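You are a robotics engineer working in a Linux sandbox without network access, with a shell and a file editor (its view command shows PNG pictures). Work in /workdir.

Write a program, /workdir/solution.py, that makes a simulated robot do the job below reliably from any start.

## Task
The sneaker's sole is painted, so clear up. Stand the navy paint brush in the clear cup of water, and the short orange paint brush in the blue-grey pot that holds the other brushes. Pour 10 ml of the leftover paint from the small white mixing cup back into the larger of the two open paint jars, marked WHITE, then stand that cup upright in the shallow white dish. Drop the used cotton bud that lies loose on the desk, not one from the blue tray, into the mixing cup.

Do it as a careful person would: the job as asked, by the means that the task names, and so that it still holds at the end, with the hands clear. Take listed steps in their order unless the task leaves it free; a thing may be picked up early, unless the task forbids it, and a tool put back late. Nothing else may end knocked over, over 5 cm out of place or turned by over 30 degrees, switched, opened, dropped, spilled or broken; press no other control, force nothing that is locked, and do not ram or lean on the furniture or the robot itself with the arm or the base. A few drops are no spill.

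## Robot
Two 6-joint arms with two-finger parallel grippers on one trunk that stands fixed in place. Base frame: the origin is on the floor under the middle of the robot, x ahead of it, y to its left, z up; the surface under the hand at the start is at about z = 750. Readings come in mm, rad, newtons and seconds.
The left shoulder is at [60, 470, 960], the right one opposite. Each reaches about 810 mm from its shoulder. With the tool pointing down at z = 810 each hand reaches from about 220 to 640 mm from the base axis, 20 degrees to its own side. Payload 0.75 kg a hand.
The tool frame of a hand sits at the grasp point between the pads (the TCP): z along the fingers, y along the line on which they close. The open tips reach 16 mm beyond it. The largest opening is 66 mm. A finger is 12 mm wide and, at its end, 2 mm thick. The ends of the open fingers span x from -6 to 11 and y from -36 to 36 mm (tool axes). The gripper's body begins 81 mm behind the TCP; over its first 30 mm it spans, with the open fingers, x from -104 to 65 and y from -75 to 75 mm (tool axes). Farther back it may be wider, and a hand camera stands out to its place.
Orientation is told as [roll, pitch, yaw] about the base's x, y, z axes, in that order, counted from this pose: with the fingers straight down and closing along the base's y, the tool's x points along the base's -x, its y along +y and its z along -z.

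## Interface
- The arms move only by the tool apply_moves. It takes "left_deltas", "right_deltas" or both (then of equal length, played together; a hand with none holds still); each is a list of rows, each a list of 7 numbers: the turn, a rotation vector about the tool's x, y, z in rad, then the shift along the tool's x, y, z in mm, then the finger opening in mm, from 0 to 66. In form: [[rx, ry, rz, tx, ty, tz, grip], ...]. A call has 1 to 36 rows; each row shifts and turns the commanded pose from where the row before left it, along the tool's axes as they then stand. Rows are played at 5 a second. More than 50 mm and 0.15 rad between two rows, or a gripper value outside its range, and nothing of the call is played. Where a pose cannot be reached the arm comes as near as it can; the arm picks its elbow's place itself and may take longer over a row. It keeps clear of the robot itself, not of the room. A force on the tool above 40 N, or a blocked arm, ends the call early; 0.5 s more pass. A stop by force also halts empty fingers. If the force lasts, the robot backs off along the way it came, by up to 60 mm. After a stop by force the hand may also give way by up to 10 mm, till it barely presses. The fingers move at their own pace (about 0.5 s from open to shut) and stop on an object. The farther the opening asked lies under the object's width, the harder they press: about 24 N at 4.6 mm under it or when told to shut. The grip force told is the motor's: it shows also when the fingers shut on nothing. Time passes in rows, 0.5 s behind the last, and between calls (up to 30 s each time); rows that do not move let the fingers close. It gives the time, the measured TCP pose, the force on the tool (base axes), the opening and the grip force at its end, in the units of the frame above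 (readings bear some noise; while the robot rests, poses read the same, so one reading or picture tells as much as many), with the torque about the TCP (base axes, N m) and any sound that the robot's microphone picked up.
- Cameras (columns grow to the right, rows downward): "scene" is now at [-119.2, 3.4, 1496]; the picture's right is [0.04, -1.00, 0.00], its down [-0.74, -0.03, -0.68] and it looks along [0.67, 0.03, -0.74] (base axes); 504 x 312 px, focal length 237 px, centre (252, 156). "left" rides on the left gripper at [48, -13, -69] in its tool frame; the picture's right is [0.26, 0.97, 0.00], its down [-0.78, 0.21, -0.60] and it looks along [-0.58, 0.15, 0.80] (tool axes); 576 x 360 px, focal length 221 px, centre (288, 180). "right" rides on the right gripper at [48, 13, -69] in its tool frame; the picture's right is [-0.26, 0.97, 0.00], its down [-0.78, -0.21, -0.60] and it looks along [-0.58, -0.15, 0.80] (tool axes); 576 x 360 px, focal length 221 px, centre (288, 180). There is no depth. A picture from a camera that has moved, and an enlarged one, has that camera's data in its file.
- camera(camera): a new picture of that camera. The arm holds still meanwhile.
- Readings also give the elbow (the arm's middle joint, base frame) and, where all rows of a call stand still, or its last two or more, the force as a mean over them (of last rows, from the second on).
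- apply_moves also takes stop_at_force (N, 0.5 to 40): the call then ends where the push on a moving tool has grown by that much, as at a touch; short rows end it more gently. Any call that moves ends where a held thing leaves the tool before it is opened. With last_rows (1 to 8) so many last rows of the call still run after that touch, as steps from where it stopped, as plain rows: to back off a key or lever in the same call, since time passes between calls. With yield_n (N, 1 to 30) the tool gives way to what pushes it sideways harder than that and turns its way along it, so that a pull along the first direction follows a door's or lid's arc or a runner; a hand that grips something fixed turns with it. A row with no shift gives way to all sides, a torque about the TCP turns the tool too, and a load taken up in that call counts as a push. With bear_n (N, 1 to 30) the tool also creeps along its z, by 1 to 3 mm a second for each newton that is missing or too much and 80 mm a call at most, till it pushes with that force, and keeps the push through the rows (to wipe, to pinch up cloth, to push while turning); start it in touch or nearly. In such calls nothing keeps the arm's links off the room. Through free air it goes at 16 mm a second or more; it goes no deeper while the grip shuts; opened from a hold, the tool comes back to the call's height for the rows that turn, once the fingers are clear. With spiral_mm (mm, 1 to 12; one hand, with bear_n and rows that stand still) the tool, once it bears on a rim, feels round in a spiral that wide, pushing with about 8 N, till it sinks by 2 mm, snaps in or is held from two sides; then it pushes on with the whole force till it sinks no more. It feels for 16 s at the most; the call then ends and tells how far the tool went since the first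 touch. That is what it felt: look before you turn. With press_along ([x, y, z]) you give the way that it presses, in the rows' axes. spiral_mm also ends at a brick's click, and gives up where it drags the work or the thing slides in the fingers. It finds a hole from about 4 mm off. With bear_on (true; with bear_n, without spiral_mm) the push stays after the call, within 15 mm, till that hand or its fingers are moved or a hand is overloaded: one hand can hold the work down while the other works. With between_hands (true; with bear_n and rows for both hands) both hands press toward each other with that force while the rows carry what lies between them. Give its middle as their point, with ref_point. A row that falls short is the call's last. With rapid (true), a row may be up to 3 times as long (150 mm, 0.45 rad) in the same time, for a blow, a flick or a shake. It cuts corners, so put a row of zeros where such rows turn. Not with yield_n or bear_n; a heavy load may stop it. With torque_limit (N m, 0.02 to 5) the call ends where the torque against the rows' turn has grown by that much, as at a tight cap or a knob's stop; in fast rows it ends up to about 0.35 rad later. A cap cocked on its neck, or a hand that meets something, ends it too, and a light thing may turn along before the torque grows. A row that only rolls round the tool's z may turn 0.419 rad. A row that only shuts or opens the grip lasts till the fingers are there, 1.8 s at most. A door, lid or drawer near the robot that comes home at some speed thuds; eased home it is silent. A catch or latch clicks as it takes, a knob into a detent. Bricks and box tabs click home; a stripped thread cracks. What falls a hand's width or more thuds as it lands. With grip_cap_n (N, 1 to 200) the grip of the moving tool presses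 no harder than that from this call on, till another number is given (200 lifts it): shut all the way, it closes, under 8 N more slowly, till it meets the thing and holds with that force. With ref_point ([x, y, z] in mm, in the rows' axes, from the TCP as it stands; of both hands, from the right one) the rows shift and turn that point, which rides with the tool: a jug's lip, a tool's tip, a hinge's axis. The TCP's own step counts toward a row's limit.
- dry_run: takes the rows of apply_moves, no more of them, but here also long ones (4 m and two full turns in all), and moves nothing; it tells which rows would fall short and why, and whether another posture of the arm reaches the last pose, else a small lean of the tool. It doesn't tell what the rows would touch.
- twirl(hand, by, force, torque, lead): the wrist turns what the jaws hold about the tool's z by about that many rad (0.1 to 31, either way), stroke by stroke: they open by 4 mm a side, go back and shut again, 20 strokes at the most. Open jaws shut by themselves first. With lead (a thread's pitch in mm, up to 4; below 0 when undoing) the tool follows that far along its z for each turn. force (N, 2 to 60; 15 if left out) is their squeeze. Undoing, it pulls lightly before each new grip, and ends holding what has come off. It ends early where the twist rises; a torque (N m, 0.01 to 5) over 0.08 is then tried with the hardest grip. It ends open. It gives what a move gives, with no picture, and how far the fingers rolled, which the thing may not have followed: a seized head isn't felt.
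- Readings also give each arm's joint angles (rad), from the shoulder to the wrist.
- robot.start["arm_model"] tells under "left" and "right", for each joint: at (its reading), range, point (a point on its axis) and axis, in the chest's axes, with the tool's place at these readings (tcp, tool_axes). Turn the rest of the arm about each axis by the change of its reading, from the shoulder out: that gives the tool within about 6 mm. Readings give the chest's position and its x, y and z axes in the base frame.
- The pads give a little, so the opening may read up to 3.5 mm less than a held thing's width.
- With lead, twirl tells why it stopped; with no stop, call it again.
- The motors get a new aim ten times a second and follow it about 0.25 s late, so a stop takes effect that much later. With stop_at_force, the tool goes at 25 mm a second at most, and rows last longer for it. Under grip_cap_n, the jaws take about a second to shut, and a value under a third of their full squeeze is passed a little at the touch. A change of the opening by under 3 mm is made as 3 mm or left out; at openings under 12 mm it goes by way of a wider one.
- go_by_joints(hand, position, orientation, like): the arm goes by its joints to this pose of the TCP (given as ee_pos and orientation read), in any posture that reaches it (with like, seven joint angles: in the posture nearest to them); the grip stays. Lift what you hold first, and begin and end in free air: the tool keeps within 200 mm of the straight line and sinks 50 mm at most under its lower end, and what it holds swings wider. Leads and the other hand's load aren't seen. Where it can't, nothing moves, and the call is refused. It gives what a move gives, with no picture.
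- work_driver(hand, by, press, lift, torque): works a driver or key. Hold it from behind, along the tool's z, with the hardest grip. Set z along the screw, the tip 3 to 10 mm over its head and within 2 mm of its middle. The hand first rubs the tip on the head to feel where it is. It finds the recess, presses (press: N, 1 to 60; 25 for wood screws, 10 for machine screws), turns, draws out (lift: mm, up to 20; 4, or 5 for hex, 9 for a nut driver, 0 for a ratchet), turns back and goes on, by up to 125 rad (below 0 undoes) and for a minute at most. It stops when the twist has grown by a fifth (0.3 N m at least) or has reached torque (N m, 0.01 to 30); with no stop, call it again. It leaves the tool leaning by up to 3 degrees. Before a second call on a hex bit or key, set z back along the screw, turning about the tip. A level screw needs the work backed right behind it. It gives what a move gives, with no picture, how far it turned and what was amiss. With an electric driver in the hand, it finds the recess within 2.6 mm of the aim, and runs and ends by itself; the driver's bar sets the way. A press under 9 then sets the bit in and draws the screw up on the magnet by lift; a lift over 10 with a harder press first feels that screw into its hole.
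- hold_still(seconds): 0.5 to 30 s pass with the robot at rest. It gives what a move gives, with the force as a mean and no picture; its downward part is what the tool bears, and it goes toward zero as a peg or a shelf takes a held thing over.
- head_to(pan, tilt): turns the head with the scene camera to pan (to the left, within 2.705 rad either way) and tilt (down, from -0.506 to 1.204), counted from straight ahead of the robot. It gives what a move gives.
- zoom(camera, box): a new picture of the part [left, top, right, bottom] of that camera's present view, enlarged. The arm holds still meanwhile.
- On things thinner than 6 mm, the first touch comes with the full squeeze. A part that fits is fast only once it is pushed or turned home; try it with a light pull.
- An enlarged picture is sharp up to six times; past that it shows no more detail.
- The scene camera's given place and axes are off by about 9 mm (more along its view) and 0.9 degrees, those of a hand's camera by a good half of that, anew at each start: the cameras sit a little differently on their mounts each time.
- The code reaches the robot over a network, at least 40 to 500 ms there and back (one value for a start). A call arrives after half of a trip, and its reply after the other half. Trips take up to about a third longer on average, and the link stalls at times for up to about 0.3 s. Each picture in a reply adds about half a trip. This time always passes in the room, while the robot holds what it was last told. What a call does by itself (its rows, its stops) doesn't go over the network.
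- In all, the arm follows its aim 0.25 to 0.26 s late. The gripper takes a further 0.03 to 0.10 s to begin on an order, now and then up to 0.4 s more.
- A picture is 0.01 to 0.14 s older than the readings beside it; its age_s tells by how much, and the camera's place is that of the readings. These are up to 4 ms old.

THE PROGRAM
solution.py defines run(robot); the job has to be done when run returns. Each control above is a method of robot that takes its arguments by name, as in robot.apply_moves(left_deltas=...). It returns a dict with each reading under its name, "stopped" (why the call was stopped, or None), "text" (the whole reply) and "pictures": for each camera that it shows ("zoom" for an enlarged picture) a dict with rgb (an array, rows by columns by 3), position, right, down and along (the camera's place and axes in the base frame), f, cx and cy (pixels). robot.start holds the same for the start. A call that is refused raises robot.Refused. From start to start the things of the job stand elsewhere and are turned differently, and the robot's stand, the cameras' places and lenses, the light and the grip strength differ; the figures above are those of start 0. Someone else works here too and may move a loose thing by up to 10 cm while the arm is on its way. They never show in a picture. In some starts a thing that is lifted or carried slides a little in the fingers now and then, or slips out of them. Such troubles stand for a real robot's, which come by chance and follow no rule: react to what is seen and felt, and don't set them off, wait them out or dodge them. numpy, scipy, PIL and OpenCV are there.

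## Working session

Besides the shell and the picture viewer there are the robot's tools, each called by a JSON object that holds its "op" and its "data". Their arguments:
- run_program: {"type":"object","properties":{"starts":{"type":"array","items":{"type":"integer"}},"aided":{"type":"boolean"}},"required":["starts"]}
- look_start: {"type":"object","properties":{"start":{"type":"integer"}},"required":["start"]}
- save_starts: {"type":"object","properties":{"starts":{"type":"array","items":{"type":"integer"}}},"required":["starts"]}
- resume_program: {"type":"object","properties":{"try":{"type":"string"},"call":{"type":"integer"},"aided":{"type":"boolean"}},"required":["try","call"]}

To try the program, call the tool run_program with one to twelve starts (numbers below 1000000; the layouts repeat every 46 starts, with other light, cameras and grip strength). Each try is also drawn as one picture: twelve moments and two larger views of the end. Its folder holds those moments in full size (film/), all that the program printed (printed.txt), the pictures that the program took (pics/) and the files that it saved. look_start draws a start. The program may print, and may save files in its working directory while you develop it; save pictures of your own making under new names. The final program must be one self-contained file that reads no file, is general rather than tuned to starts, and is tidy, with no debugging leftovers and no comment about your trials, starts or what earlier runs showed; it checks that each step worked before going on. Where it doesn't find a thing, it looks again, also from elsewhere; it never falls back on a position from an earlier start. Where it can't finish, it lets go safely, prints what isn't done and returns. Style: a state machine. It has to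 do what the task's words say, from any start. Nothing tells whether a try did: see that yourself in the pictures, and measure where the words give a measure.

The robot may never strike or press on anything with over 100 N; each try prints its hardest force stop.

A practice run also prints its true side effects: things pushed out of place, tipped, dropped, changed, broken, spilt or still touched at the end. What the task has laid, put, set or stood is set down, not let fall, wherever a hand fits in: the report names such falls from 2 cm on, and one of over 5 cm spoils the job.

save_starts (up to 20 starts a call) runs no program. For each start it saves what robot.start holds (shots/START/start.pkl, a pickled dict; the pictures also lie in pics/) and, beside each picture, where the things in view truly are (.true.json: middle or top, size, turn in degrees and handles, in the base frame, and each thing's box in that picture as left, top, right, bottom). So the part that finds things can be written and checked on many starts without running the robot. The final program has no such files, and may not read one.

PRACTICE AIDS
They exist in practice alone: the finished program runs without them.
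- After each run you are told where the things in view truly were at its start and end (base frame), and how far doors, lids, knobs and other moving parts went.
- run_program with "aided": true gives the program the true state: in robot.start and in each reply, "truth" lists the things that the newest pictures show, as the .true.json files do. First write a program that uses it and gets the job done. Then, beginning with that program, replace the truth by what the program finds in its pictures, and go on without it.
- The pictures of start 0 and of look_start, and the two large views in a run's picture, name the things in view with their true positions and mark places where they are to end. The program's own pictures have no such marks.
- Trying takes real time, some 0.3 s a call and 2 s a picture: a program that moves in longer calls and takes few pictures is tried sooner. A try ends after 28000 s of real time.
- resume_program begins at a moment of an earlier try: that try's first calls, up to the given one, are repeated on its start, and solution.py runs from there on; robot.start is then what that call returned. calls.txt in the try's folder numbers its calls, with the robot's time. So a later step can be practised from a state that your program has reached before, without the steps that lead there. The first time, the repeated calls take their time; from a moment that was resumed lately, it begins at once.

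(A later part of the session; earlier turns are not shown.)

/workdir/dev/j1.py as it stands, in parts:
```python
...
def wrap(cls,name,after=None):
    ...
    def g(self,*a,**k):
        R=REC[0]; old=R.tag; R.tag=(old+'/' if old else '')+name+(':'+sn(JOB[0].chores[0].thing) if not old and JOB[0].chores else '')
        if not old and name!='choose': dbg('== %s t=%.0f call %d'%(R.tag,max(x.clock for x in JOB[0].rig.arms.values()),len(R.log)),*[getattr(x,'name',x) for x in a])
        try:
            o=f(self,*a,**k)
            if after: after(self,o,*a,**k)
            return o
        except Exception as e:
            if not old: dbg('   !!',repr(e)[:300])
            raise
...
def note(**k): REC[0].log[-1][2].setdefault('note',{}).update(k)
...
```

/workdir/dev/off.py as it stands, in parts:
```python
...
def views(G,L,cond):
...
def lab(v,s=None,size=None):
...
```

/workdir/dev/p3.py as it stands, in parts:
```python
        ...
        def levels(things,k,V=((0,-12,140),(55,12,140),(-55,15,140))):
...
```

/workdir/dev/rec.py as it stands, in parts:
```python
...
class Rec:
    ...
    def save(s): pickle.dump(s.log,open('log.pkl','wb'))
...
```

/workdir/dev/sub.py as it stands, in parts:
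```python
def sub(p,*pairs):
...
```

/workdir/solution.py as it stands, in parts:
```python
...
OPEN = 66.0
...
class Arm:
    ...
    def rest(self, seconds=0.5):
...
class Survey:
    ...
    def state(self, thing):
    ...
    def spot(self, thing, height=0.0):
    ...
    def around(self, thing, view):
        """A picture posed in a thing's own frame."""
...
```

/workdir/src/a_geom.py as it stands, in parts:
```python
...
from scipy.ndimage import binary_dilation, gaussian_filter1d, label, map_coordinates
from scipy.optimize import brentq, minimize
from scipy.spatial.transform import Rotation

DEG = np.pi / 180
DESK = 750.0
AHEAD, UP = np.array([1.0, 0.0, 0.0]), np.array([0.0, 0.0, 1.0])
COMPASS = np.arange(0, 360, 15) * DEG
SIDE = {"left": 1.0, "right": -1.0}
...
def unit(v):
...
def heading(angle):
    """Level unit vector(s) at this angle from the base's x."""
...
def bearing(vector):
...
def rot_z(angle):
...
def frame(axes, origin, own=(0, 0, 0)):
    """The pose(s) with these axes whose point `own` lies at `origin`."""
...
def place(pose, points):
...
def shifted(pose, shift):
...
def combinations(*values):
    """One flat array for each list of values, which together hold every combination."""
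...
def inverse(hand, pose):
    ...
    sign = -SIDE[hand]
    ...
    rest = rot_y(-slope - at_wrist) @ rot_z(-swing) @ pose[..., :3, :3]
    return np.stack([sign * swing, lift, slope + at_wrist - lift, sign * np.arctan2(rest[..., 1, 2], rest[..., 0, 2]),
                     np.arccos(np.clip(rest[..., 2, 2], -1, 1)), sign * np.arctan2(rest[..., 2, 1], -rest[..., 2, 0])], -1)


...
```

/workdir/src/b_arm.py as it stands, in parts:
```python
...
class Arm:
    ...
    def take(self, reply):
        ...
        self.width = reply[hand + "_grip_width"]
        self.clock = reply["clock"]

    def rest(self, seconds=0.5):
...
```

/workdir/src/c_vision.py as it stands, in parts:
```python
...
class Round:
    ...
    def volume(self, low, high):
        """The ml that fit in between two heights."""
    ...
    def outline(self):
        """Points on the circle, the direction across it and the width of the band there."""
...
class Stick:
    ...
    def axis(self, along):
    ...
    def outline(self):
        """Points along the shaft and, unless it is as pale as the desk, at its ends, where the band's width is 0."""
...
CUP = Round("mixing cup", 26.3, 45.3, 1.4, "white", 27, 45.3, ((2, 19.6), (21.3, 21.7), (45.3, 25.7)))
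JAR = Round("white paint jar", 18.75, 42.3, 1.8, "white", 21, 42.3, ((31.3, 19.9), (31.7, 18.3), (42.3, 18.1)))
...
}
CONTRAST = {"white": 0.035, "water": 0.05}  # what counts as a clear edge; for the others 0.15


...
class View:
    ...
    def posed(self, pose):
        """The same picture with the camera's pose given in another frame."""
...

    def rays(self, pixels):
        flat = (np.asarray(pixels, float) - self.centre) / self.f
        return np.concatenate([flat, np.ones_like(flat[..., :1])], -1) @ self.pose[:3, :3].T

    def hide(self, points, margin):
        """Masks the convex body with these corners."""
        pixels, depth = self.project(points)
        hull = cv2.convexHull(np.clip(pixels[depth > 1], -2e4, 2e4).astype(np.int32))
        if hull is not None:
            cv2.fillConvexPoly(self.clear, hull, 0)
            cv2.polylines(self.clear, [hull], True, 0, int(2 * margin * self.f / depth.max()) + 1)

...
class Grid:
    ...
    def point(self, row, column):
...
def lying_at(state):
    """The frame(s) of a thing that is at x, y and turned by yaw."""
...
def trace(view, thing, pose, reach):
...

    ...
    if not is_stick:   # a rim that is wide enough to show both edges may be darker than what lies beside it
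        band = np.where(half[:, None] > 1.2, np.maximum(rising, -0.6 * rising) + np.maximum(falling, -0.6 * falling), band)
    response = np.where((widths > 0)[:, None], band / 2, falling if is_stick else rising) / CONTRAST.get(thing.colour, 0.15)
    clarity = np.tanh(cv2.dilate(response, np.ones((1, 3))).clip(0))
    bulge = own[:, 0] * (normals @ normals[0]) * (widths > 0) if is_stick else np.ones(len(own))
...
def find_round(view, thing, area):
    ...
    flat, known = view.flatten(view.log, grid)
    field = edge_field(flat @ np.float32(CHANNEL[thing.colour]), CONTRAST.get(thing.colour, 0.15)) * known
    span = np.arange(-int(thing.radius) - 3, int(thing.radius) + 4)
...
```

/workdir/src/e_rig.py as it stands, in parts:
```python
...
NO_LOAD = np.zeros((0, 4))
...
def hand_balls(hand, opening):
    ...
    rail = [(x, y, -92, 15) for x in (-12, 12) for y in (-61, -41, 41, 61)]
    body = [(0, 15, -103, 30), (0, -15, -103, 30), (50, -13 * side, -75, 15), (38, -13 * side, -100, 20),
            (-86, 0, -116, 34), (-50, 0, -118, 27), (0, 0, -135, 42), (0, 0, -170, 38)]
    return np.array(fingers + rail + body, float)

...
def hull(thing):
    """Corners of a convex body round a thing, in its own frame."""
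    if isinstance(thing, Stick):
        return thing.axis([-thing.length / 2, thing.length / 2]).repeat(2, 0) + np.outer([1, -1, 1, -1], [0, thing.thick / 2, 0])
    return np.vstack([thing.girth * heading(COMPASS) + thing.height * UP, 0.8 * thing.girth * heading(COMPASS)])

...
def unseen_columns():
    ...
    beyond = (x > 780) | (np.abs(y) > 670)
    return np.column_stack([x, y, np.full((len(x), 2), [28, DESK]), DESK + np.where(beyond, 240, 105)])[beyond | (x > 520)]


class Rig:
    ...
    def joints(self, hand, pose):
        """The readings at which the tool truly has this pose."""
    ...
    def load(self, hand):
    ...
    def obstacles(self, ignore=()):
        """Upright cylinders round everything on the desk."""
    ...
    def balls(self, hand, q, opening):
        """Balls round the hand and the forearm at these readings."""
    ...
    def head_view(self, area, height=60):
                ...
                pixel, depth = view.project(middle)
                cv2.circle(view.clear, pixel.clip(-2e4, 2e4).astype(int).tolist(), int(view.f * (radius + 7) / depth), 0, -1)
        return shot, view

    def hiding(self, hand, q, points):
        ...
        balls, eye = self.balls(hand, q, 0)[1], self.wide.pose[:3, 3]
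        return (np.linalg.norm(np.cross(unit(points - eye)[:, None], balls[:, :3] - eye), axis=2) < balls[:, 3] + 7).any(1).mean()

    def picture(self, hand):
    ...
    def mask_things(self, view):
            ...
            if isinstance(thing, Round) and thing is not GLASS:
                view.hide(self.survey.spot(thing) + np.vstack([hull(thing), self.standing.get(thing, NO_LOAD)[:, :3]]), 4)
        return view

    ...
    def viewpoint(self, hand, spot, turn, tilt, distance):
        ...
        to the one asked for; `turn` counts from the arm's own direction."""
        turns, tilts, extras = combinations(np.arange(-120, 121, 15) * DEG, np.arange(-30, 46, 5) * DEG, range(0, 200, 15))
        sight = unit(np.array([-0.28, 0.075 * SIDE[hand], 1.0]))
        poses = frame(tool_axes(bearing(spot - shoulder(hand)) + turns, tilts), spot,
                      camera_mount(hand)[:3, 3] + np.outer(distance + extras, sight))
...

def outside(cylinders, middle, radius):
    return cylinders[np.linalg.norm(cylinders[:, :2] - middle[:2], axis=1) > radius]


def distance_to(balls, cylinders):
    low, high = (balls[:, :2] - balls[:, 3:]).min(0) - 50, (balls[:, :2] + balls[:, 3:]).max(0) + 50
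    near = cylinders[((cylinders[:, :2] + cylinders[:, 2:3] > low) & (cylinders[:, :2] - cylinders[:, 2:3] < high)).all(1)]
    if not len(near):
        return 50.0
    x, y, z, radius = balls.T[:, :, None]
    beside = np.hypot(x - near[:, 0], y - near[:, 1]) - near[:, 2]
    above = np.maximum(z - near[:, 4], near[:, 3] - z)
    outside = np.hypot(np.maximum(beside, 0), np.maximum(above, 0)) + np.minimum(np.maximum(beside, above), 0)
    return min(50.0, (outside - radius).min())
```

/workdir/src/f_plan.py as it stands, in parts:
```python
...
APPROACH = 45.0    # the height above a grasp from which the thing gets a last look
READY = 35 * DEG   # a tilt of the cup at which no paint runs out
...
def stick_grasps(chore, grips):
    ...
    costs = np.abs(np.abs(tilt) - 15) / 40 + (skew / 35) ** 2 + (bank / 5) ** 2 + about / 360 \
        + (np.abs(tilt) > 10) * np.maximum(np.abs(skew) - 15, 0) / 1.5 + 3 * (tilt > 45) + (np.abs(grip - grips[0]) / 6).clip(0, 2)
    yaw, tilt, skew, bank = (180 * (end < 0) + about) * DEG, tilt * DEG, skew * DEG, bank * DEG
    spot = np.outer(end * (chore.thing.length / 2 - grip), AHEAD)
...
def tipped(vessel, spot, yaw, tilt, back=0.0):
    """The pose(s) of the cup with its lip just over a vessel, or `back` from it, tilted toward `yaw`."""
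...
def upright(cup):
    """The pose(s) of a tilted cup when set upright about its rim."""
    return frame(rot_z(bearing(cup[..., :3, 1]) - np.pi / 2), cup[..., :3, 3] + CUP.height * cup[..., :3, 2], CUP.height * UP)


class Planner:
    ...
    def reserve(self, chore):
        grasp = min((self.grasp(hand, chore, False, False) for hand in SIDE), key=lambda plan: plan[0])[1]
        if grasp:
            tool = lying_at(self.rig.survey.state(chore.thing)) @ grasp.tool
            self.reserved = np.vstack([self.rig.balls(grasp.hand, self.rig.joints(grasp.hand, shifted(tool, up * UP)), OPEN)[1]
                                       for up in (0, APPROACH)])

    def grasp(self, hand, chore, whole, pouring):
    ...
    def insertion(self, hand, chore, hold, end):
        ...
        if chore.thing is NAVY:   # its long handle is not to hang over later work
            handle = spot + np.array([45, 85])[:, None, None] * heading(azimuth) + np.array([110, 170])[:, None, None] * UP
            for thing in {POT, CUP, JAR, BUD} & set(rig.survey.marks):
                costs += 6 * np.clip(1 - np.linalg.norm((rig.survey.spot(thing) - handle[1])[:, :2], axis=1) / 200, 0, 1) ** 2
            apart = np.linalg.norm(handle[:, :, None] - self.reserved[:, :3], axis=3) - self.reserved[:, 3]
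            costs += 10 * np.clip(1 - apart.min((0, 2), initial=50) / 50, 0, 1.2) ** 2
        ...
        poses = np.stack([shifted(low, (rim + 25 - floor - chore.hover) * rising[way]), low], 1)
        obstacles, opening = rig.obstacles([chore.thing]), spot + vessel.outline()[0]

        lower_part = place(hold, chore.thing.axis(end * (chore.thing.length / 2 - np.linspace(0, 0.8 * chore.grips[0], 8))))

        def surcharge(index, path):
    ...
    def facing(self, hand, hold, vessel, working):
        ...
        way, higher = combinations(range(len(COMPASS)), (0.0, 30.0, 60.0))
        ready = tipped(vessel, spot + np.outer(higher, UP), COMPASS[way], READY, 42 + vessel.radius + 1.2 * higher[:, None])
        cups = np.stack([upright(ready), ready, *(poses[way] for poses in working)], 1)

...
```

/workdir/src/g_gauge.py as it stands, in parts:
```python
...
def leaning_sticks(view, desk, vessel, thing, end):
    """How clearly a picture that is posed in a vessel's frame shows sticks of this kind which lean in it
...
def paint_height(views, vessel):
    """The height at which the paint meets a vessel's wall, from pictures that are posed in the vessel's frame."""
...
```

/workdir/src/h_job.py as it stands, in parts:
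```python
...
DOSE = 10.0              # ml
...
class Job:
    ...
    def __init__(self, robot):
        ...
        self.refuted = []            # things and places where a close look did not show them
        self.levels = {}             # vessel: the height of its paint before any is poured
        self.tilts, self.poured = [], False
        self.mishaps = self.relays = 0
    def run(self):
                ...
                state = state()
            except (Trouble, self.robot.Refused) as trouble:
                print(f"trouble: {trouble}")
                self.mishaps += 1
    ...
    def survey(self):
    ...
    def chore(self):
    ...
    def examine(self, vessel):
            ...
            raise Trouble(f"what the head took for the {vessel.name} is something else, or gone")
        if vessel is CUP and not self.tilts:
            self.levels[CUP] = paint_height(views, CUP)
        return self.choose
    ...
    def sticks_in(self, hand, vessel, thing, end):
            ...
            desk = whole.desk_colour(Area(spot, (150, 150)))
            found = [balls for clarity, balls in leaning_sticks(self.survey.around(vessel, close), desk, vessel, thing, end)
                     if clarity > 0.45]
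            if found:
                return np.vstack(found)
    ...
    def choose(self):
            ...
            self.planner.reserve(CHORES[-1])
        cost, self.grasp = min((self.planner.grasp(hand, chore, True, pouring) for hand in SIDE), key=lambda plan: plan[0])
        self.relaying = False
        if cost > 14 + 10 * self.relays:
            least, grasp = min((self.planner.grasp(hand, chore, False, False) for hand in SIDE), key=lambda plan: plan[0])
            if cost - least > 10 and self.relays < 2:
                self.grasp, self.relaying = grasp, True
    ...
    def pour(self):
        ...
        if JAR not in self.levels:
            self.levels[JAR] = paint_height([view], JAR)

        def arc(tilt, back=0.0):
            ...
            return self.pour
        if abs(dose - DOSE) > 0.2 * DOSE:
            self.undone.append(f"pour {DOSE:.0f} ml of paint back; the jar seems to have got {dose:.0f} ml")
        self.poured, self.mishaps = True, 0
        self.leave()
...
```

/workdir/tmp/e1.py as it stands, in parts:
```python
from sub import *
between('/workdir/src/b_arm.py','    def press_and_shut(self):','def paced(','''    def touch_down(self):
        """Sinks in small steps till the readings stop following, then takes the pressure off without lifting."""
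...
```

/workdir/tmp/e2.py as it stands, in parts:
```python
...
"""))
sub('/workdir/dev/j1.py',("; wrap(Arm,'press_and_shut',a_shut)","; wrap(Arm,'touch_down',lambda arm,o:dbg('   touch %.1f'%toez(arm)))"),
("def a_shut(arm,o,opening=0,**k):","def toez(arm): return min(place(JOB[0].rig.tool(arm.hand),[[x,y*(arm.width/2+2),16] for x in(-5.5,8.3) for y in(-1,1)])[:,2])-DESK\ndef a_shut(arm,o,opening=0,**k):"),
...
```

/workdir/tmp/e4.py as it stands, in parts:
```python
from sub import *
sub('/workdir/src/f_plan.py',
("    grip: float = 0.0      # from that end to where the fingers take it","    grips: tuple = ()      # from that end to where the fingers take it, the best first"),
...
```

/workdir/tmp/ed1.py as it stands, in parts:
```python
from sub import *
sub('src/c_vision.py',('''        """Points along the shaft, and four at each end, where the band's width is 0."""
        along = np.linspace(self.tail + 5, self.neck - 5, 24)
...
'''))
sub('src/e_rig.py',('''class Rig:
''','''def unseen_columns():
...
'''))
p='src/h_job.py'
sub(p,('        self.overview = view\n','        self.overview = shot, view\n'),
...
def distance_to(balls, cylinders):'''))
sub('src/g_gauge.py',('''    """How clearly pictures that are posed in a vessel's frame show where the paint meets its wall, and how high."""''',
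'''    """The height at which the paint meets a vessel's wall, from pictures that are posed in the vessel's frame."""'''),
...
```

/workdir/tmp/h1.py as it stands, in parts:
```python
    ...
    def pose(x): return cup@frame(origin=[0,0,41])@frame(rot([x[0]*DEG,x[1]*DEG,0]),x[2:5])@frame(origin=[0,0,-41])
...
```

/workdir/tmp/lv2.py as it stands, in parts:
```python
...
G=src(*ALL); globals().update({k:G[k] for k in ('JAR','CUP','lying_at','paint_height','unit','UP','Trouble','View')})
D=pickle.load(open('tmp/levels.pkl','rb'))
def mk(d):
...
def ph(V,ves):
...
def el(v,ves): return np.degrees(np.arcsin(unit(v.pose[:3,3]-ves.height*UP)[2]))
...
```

View /workdir/tmp/a.png

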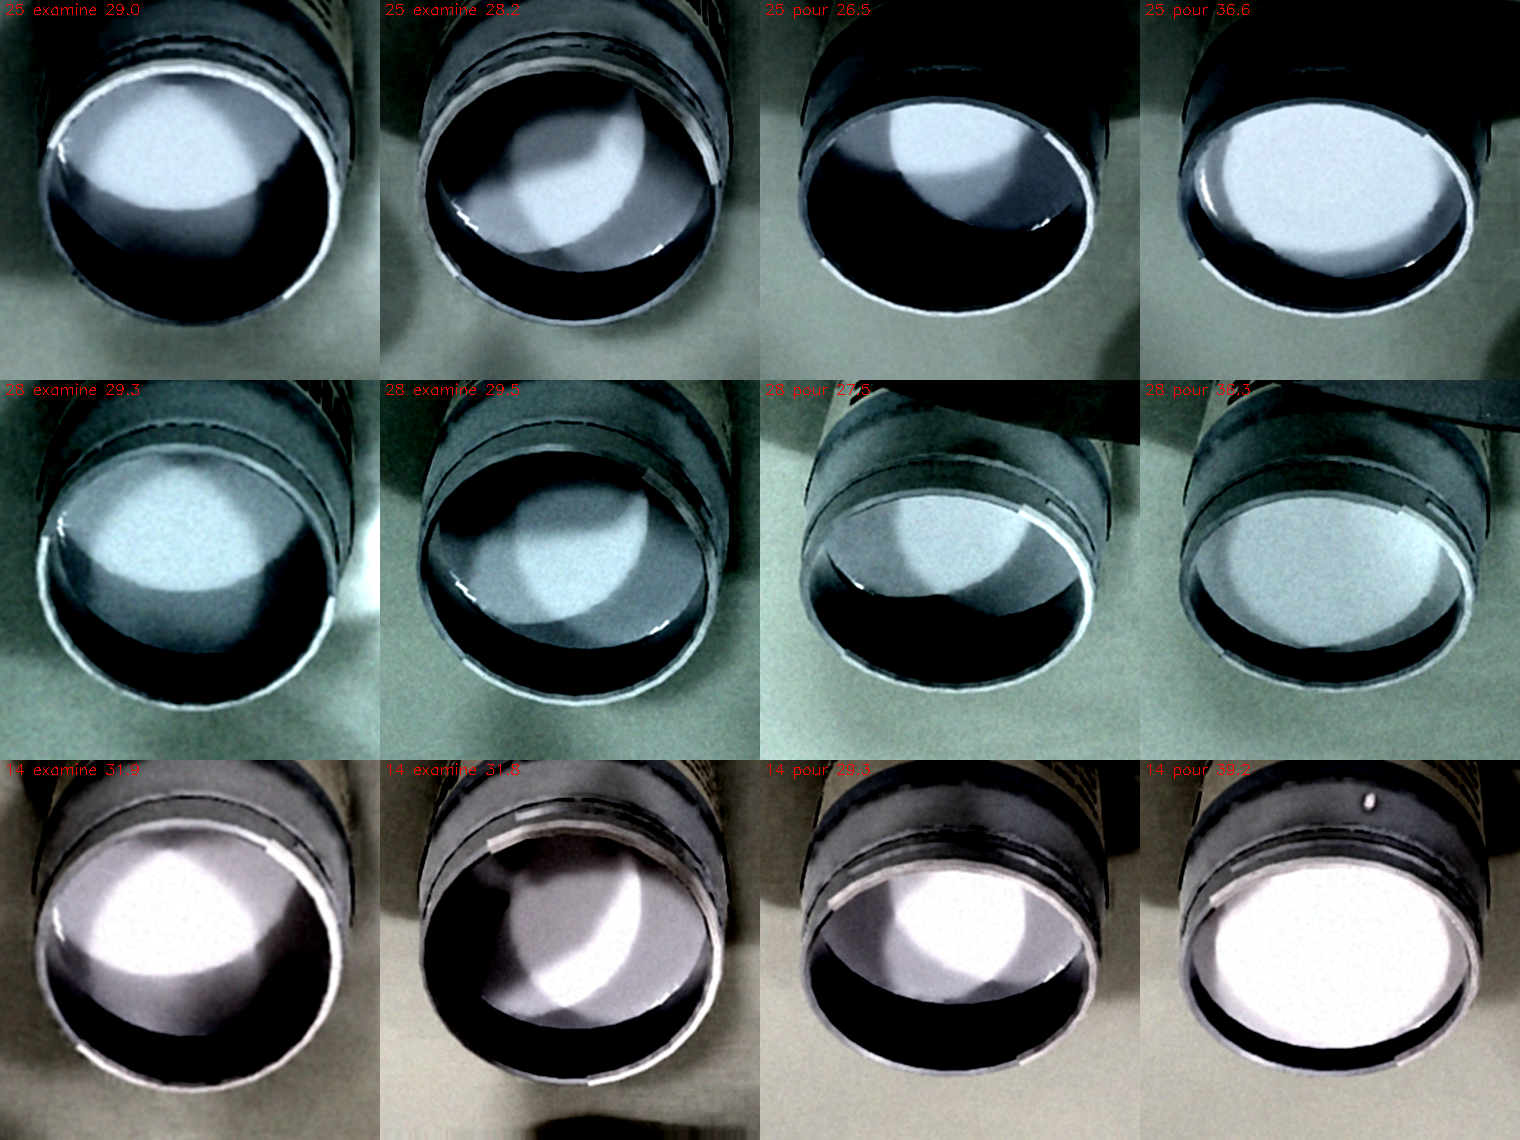

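```bash
cd /workdir && cat > tmp/lv4.py <<'E'
from lv2 import *
R=[]
for r,O in D.items():
    E=[mk(d) for n,t,i,d in O if n==JAR.name and t=='examine']; P=[mk(d) for n,t,i,d in O if n==JAR.name and t=='pour']
    if not P: continue
    R.append([ph(P[:1],JAR),ph(E+P[:1],JAR),ph(E+P[:1]*2,JAR)]); print(r,np.round(R[-1],1))
print(np.mean(R,0),np.std(R,0))
E
./py tmp/lv4.py
```

```text
020_start10 [28.1 28.7 28.6]
020_start11 [28.7 28.7 28.7]
020_start3 [28.5 29.2 29.3]
020_start7 [28.9 28.9 28.9]
020_start8 [28.4 28.5 28.5]
020_start9 [27.7 28.3 28.1]
021_start13 [28.4 28.6 28.5]
021_start14 [29.3 29.3 29.3]
021_start15 [28.6 28.6 28.6]
021_start16 [28.3 28.6 28.5]
021_start17 [29.2 29.1 29.1]
021_start18 [29.4 28.7 29.1]
022_start19 [28.2 29.  28.9]
022_start20 [28.8 28.8 28.8]
022_start21 [28.9 29.  28.9]
022_start23 [28.7 28.5 28.6]
022_start24 [28.5 28.7 28.6]
023_start22 [29.5 29.4 29.4]
023_start25 [26.5 28.2 28.1]
023_start26 [29.4 29.4 29.4]
023_start27 [29.  29.2 29.2]
023_start28 [27.5 28.8 28.8]
023_start29 [28.6 28.8 28.7]
[28.57 28.83 28.81] [0.67 0.32 0.36]
```

```bash
cd /workdir && cat > tmp/lv5.py <<'E'
from lv2 import *
import os
from PIL import Image
CD=G['CUP_IN_DISH']; ims=[]; R=[]
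for r,O in D.items():
    E=[mk(d) for n,t,i,d in O if n==JAR.name and t=='examine']; P=[mk(d) for n,t,i,d in O if n==JAR.name and t=='pour']
    C=[mk(d) for n,t,i,d in O if n==CUP.name and t=='examine'][-3:]
    if not P: continue
    L=load(r)
    V=views(G,L,lambda t,n,k:n=='zoom' and k['camera']!='scene' and (t.startswith('verify_cup') or t.startswith('verify_stick:bud')))
    W=[v.posed(np.linalg.inv(lying_at(v.note['marks'][CD.name]))@v.pose) for v in V if CD.name in v.note['marks']]
    if not W: continue
    a,b=ph(E+P[:1],JAR),ph(P[-1:],JAR); c=ph(C,CUP); d=[ph([w],CD)-7.5 for w in W]
    print(r,'jar %.1f %.1f D%.1f'%(a,b,JAR.volume(a,b)),'cup %.1f'%c,np.round(d,1),[round(el(w,CD)) for w in W],'D%.1f'%CUP.volume(d[0],c))
    if len(ims)<12: ims.append(lab(W[0],r[9:]+' %.1f'%d[0],(384,240)))
Image.fromarray(np.vstack([np.hstack(ims[i:i+4]) for i in range(0,len(ims),4)])).save('tmp/a.png')
E
./py tmp/lv5.py
```

```text
020_start10 jar 28.7 38.7 D11.0 cup 20.6 [3.2 5.9] [64, 52] D23.4
020_start11 jar 28.7 39.2 D11.5 cup 21.3 [11.7 11.8] [68, 74] D13.5
020_start3 jar 29.2 39.2 D10.9 cup 22.1 [13.9 10.4] [68, 74] D11.7
020_start7 jar 28.9 39.2 D11.3 cup 20.7 [12.6 11.3] [69, 74] D11.4
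020_start8 jar 28.5 38.3 D10.9 cup 21.1 [14.2 11.9] [67, 74] D9.8
020_start9 jar 28.3 38.4 D11.2 cup 20.0 [12.5  4.4] [69, 61] D10.5
021_start13 jar 28.6 38.8 D11.3 cup 20.6 [12.9 10.7] [67, 73] D10.9
021_start14 jar 29.3 39.2 D10.8 cup 21.2 [12.3 11.9] [68, 73] D12.6
021_start15 jar 28.6 37.8 D10.2 cup 20.5 [ 8.1 11.7] [66, 73] D17.1
021_start16 jar 28.6 37.2 D9.6 cup 21.3 [14.9 13.2] [71, 76] D9.2
021_start17 jar 29.1 38.5 D10.3 cup 21.4 [13.3  4.8] [68, 73] D11.5
021_start18 jar 28.7 39.2 D11.5 cup 21.6 [14.  -0.4] [68, 75] D10.9
022_start19 jar 29.0 37.0 D8.9 cup 21.8 [14.  13.8] [66, 72] D11.2
022_start20 jar 28.8 38.9 D11.1 cup 21.5 [12.9  9.6] [70, 76] D12.2
022_start21 jar 29.0 37.6 D9.5 cup 21.1 [11.8 13.1] [66, 73] D13.1
022_start23 jar 28.5 38.0 D10.5 cup 21.7 [12.7  nan] [69, 30] D12.8
022_start24 jar 28.7 37.4 D9.7 cup 21.2 [7.9 7.4] [67, 74] D18.4
023_start22 jar 29.4 38.5 D10.0 cup 20.8 [14.3  9.2] [67, 74] D9.3
023_start25 jar 28.2 36.6 D9.5 cup 21.3 [12.9 13.6 14.3] [68, 74, 86] D11.9
023_start26 jar 29.4 38.2 D9.6 cup 21.8 [13.1 13.3] [69, 74] D12.4
023_start27 jar 29.2 38.1 D9.8 cup 22.0 [13.8 12.1 10.4] [66, 73, 86] D11.7
023_start28 jar 28.8 36.3 D8.4 cup 21.9 [15.1 13.3] [72, 73] D9.8
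023_start29 jar 28.8 37.2 D9.3 cup 20.9 [13.6 12.6] [68, 74] D10.4
```

View /workdir/tmp/a.png

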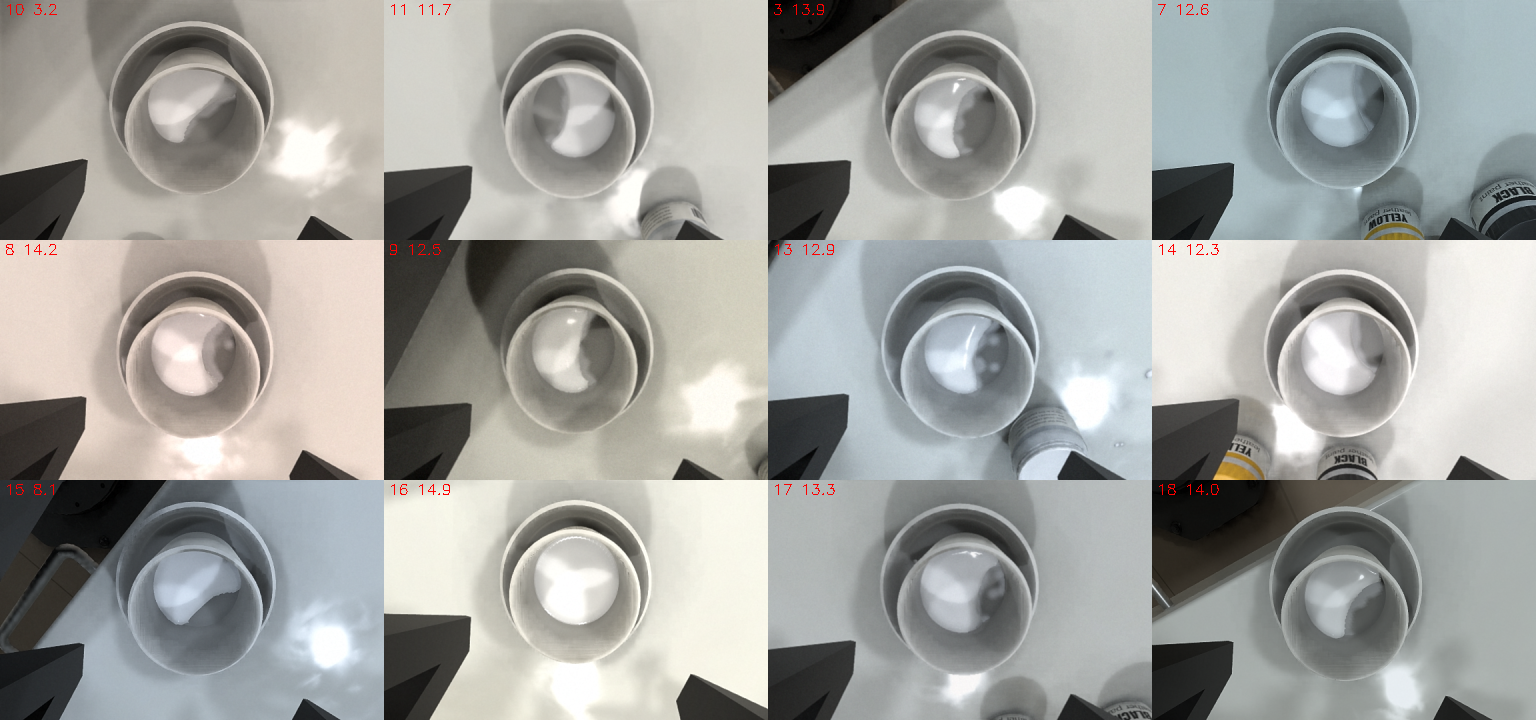

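```bash
cd /workdir && cat dev/sub.py && cat > tmp/ed2.py <<'E'
from sub import sub
sub('src/h_job.py',
('''        self.levels = {}             # vessel: the height of its paint before any is poured
''','''        self.sights = {}             # vessel: close pictures of it, posed in its own frame
        self.levels = {}             # vessel: the height of its paint before any is poured
'''),
('''        if vessel is CUP and not self.tilts:
''','''        self.sights[vessel] = views
        if vessel is CUP and not self.tilts:
'''),
('''            self.levels[JAR] = paint_height([view], JAR)
''','''            self.levels[JAR] = paint_height([view, *self.sights.get(JAR, [])], JAR)
'''),
('''        if abs(dose - DOSE) > 0.2 * DOSE:
            self.undone.append(f"pour {DOSE:.0f} ml of paint back; the jar seems to have got {dose:.0f} ml")
''','''        print(f"by its level the jar has got {dose:.1f} ml")
        if abs(dose - DOSE) > 0.2 * DOSE:
            self.undone.append(f"pour just {DOSE:.0f} ml of paint back")
'''),
('''            found = [balls for clarity, balls in leaning_sticks(self.survey.around(vessel, close), desk, vessel, thing, end)
                     if clarity > 0.45]
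''','''            sticks = leaning_sticks(self.survey.around(vessel, close), desk, vessel, thing, end)
            found = [balls for clarity, balls in sticks if clarity > 0.45]
'''),
('''        cost, self.grasp = min((self.planner.grasp(hand, chore, True, pouring) for hand in SIDE), key=lambda plan: plan[0])
''','''        cost, self.grasp = self.planner.best_grasp(chore, True, pouring)
'''),
('''            least, grasp = min((self.planner.grasp(hand, chore, False, False) for hand in SIDE), key=lambda plan: plan[0])
''','''            least, grasp = self.planner.best_grasp(chore)
'''))
sub('src/a_geom.py',
('''    return np.stack([sign * swing, lift, slope + at_wrist - lift, sign * np.arctan2(rest[..., 1, 2], rest[..., 0, 2]),
                     np.arccos(np.clip(rest[..., 2, 2], -1, 1)), sign * np.arctan2(rest[..., 2, 1], -rest[..., 2, 0])], -1)
''','''    roll, spin = np.arctan2(rest[..., 1, 2], rest[..., 0, 2]), np.arctan2(rest[..., 2, 1], -rest[..., 2, 0])
    bend = np.arccos(np.clip(rest[..., 2, 2], -1, 1))
    return np.stack([sign * swing, lift, slope + at_wrist - lift, sign * roll, bend, sign * spin], -1)
'''))
sub('src/c_vision.py',
('''        band = np.where(half[:, None] > 1.2, np.maximum(rising, -0.6 * rising) + np.maximum(falling, -0.6 * falling), band)
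    response = np.where((widths > 0)[:, None], band / 2, falling if is_stick else rising) / CONTRAST.get(thing.colour, 0.15)
''','''        either = np.maximum(rising, -0.6 * rising) + np.maximum(falling, -0.6 * falling)
        band = np.where(half[:, None] > 1.2, either, band)
    response = np.where((widths > 0)[:, None], band / 2, falling if is_stick else rising) / clear_contrast(thing)
'''),
('''CONTRAST = {"white": 0.035, "water": 0.05}  # what counts as a clear edge; for the others 0.15
''','''

def clear_contrast(thing):
    """The step in its channel that counts as a clear edge of this thing."""
    return {"white": 0.035, "water": 0.05}.get(thing.colour, 0.15)
'''),
('''CONTRAST.get(thing.colour, 0.15)) * known''','''clear_contrast(thing)) * known'''))
sub('src/g_gauge.py',('CONTRAST.get(thing.colour, 0.15)','clear_contrast(thing)'))
sub('src/e_rig.py',
('''        return thing.axis([-thing.length / 2, thing.length / 2]).repeat(2, 0) + np.outer([1, -1, 1, -1], [0, thing.thick / 2, 0])
''','''        ends = thing.axis([-thing.length / 2, thing.length / 2])
        return np.vstack([ends + [0, way * thing.thick / 2, 0] for way in (1, -1)])
'''),
('''    return np.column_stack([x, y, np.full((len(x), 2), [28, DESK]), DESK + np.where(beyond, 240, 105)])[beyond | (x > 520)]
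''','''    columns = np.column_stack([x, y, np.full((len(x), 2), [28, DESK]), DESK + np.where(beyond, 240, 105)])
    return columns[beyond | (x > 520)]
'''),
('''                cv2.circle(view.clear, pixel.clip(-2e4, 2e4).astype(int).tolist(), int(view.f * (radius + 7) / depth), 0, -1)
''','''                centre = pixel.clip(-2e4, 2e4).astype(int).tolist()
                cv2.circle(view.clear, centre, int(view.f * (radius + 7) / depth), 0, -1)
'''),
('''        return (np.linalg.norm(np.cross(unit(points - eye)[:, None], balls[:, :3] - eye), axis=2) < balls[:, 3] + 7).any(1).mean()
''','''        passing = np.linalg.norm(np.cross(unit(points - eye)[:, None], balls[:, :3] - eye), axis=2)
        return (passing < balls[:, 3] + 7).any(1).mean()
'''),
('''                view.hide(self.survey.spot(thing) + np.vstack([hull(thing), self.standing.get(thing, NO_LOAD)[:, :3]]), 4)
''','''                corners = np.vstack([hull(thing), self.standing.get(thing, NO_LOAD)[:, :3]])
                view.hide(self.survey.spot(thing) + corners, 4)
'''),
('''        turns, tilts, extras = combinations(np.arange(-120, 121, 15) * DEG, np.arange(-30, 46, 5) * DEG, range(0, 200, 15))
''','''        turns, tilts, extras = combinations(np.arange(-120, 121, 15) * DEG, np.arange(-30, 46, 5) * DEG,
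                                            range(0, 200, 15))
'''),
('''def outside(cylinders, middle, radius):
''','''def outside(cylinders, middle, radius):
    """The cylinders that stand farther than this from a point."""
'''),
('''def distance_to(balls, cylinders):
    low, high = (balls[:, :2] - balls[:, 3:]).min(0) - 50, (balls[:, :2] + balls[:, 3:]).max(0) + 50
    near = cylinders[((cylinders[:, :2] + cylinders[:, 2:3] > low) & (cylinders[:, :2] - cylinders[:, 2:3] < high)).all(1)]
''','''def distance_to(balls, cylinders):
    """The least distance between balls and upright cylinders, 50 at the most; below zero where they overlap."""
    low, high = (balls[:, :2] - balls[:, 3:]).min(0) - 50, (balls[:, :2] + balls[:, 3:]).max(0) + 50
    middles, radii = cylinders[:, :2], cylinders[:, 2:3]
    near = cylinders[((middles + radii > low) & (middles - radii < high)).all(1)]
'''),
('''    beside = np.hypot(x - near[:, 0], y - near[:, 1]) - near[:, 2]
''','''    aside = np.hypot(x - near[:, 0], y - near[:, 1]) - near[:, 2]
'''),
('''    outside = np.hypot(np.maximum(beside, 0), np.maximum(above, 0)) + np.minimum(np.maximum(beside, above), 0)
    return min(50.0, (outside - radius).min())
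''','''    apart = np.hypot(np.maximum(aside, 0), np.maximum(above, 0)) + np.minimum(np.maximum(aside, above), 0)
    return min(50.0, (apart - radius).min())
'''))
sub('src/f_plan.py',
('''        + (np.abs(tilt) > 10) * np.maximum(np.abs(skew) - 15, 0) / 1.5 + 3 * (tilt > 45) + (np.abs(grip - grips[0]) / 6).clip(0, 2)
''','''        + (np.abs(tilt) > 10) * np.maximum(np.abs(skew) - 15, 0) / 1.5 + 3 * (tilt > 45) \\
        + (np.abs(grip - grips[0]) / 6).clip(0, 2)
'''),
('''    return frame(rot_z(bearing(cup[..., :3, 1]) - np.pi / 2), cup[..., :3, 3] + CUP.height * cup[..., :3, 2], CUP.height * UP)
''','''    rim = cup[..., :3, 3] + CUP.height * cup[..., :3, 2]
    return frame(rot_z(bearing(cup[..., :3, 1]) - np.pi / 2), rim, CUP.height * UP)
'''),
('''        grasp = min((self.grasp(hand, chore, False, False) for hand in SIDE), key=lambda plan: plan[0])[1]
        if grasp:
            tool = lying_at(self.rig.survey.state(chore.thing)) @ grasp.tool
            self.reserved = np.vstack([self.rig.balls(grasp.hand, self.rig.joints(grasp.hand, shifted(tool, up * UP)), OPEN)[1]
                                       for up in (0, APPROACH)])
''','''        """Notes the room that an arm needs to pick this chore's thing up."""
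        rig, grasp = self.rig, self.best_grasp(chore)[1]
        if grasp:
            tool = lying_at(rig.survey.state(chore.thing)) @ grasp.tool
            postures = [rig.joints(grasp.hand, shifted(tool, up * UP)) for up in (0, APPROACH)]
            self.reserved = np.vstack([rig.balls(grasp.hand, q, OPEN)[1] for q in postures])

    def best_grasp(self, chore, whole=False, pouring=False):
        return min((self.grasp(hand, chore, whole, pouring) for hand in SIDE), key=lambda plan: plan[0])
'''),
('''            handle = spot + np.array([45, 85])[:, None, None] * heading(azimuth) + np.array([110, 170])[:, None, None] * UP
''','''            handle = np.stack([spot + out * heading(azimuth) + up * UP for out, up in ((45, 110), (85, 170))])
'''),
('''                costs += 6 * np.clip(1 - np.linalg.norm((rig.survey.spot(thing) - handle[1])[:, :2], axis=1) / 200, 0, 1) ** 2
''','''                apart = np.linalg.norm((rig.survey.spot(thing) - handle[1])[:, :2], axis=1)
                costs += 6 * np.clip(1 - apart / 200, 0, 1) ** 2
'''),
('''        obstacles, opening = rig.obstacles([chore.thing]), spot + vessel.outline()[0]

        lower_part = place(hold, chore.thing.axis(end * (chore.thing.length / 2 - np.linspace(0, 0.8 * chore.grips[0], 8))))
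''','''        obstacles, opening = rig.obstacles([chore.thing]), spot + vessel.outline()[0]
        along = end * (chore.thing.length / 2 - np.linspace(0, 0.8 * chore.grips[0], 8))
        lower_part = place(hold, chore.thing.axis(along))
'''),
('''        ready = tipped(vessel, spot + np.outer(higher, UP), COMPASS[way], READY, 42 + vessel.radius + 1.2 * higher[:, None])
''','''        back = 42 + vessel.radius + 1.2 * higher[:, None]
        ready = tipped(vessel, spot + np.outer(higher, UP), COMPASS[way], READY, back)
'''))
E
./py tmp/ed2.py && ./mk && awk 'length>120{print FNR": "length": "$0}' solution.py
cat > tmp/lint.py <<'E'
import ast,re,collections
s=open('solution.py').read(); t=ast.parse(s)
names=collections.Counter(re.findall(r'[A-Za-z_]\w*',s))
print('once:',[n.name for n in ast.walk(t) if isinstance(n,(ast.FunctionDef,ast.ClassDef)) and names[n.name]==1])
top=[x.id for n in t.body if isinstance(n,ast.Assign) for y in n.targets for x in ast.walk(y) if isinstance(x,ast.Name)]
top+=[a.asname or a.name for n in t.body if isinstance(n,(ast.Import,ast.ImportFrom)) for a in n.names]
print('unused top:',[n for n in top if names[n]==1])
glob_=set(top)|{n.name for n in t.body if isinstance(n,(ast.FunctionDef,ast.ClassDef))}
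for f in ast.walk(t):
    if isinstance(f,ast.FunctionDef):
        st={x.id for x in ast.walk(f) if isinstance(x,ast.Name) and isinstance(x.ctx,ast.Store)}|{a.arg for a in f.args.args}
        ld={x.id for x in ast.walk(f) if isinstance(x,ast.Name) and isinstance(x.ctx,ast.Load)}
        if st-ld-{'_','self'}: print('unused',f.name,st-ld-{'_','self'})
        if st&glob_: print('shadow',f.name,st&glob_)
at=collections.Counter((x.attr,type(x.ctx).__name__) for x in ast.walk(t) if isinstance(x,ast.Attribute))
print('attr never read',[a for a,c in at if c=='Store' and (a,'Load') not in at])
import builtins
allst={x.id for x in ast.walk(t) if isinstance(x,ast.Name) and isinstance(x.ctx,ast.Store)}|{x.arg for x in ast.walk(t) if isinstance(x,ast.arg)}|{n.name for n in ast.walk(t) if isinstance(n,(ast.FunctionDef,ast.ClassDef,ast.ExceptHandler))}|glob_
print('undefined',{x.id for x in ast.walk(t) if isinstance(x,ast.Name)}-allst-set(dir(builtins)))
E
./py tmp/lint.py; wc solution.py
```

```text
def sub(p,*pairs):
    s=open(p).read()
    for a,b in pairs:
        assert s.count(a)==1,(p,a,s.count(a))
        s=s.replace(a,b)
    open(p,'w').write(s)
def between(p,a,b,new):
    s=open(p).read(); i=s.index(a); j=s.index(b,i); open(p,'w').write(s[:i]+new+s[j:])
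once: ['rays']
unused top: ['brentq', 'minimize']
shadow hand_balls {'body'}
shadow hide {'hull'}
attr never read ['clock']
undefined set()
  2157  13053 107489 solution.py
```

```bash
cd /workdir && cat > tmp/ed3.py <<'E'
from sub import sub
sub('src/a_geom.py',('from scipy.optimize import brentq, minimize\n',''))
sub('src/b_arm.py',('        self.clock = reply["clock"]\n',''))
sub('src/c_vision.py',
('''    def rays(self, pixels):
        flat = (np.asarray(pixels, float) - self.centre) / self.f
        return np.concatenate([flat, np.ones_like(flat[..., :1])], -1) @ self.pose[:3, :3].T

''',''),
('''        hull = cv2.convexHull(np.clip(pixels[depth > 1], -2e4, 2e4).astype(np.int32))
        if hull is not None:
            cv2.fillConvexPoly(self.clear, hull, 0)
            cv2.polylines(self.clear, [hull], True, 0,''','''        polygon = cv2.convexHull(np.clip(pixels[depth > 1], -2e4, 2e4).astype(np.int32))
        if polygon is not None:
            cv2.fillConvexPoly(self.clear, polygon, 0)
            cv2.polylines(self.clear, [polygon], True, 0,'''))
sub('src/e_rig.py',
('''    body = [(0, 15, -103, 30)''','''    case = [(0, 15, -103, 30)'''),('fingers + rail + body','fingers + rail + case'))
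sub('src/h_job.py',
('''            except (Trouble, self.robot.Refused) as trouble:
''','''            except (Trouble, self.robot.Refused, ValueError) as trouble:   # the last is a fit that broke down
'''))
sub('dev/j1.py',("max(x.clock for x in JOB[0].rig.arms.values())","max(e[2].get('clock',0) for e in R.log[-30:])"))
E
./py tmp/ed3.py && ./mk && ./py tmp/lint.py && ./mk dev/rec.py dev/j1.py && python -c "import solution"; rm -f dbg.txt
```

```text
once: []
unused top: []
attr never read []
undefined set()
```

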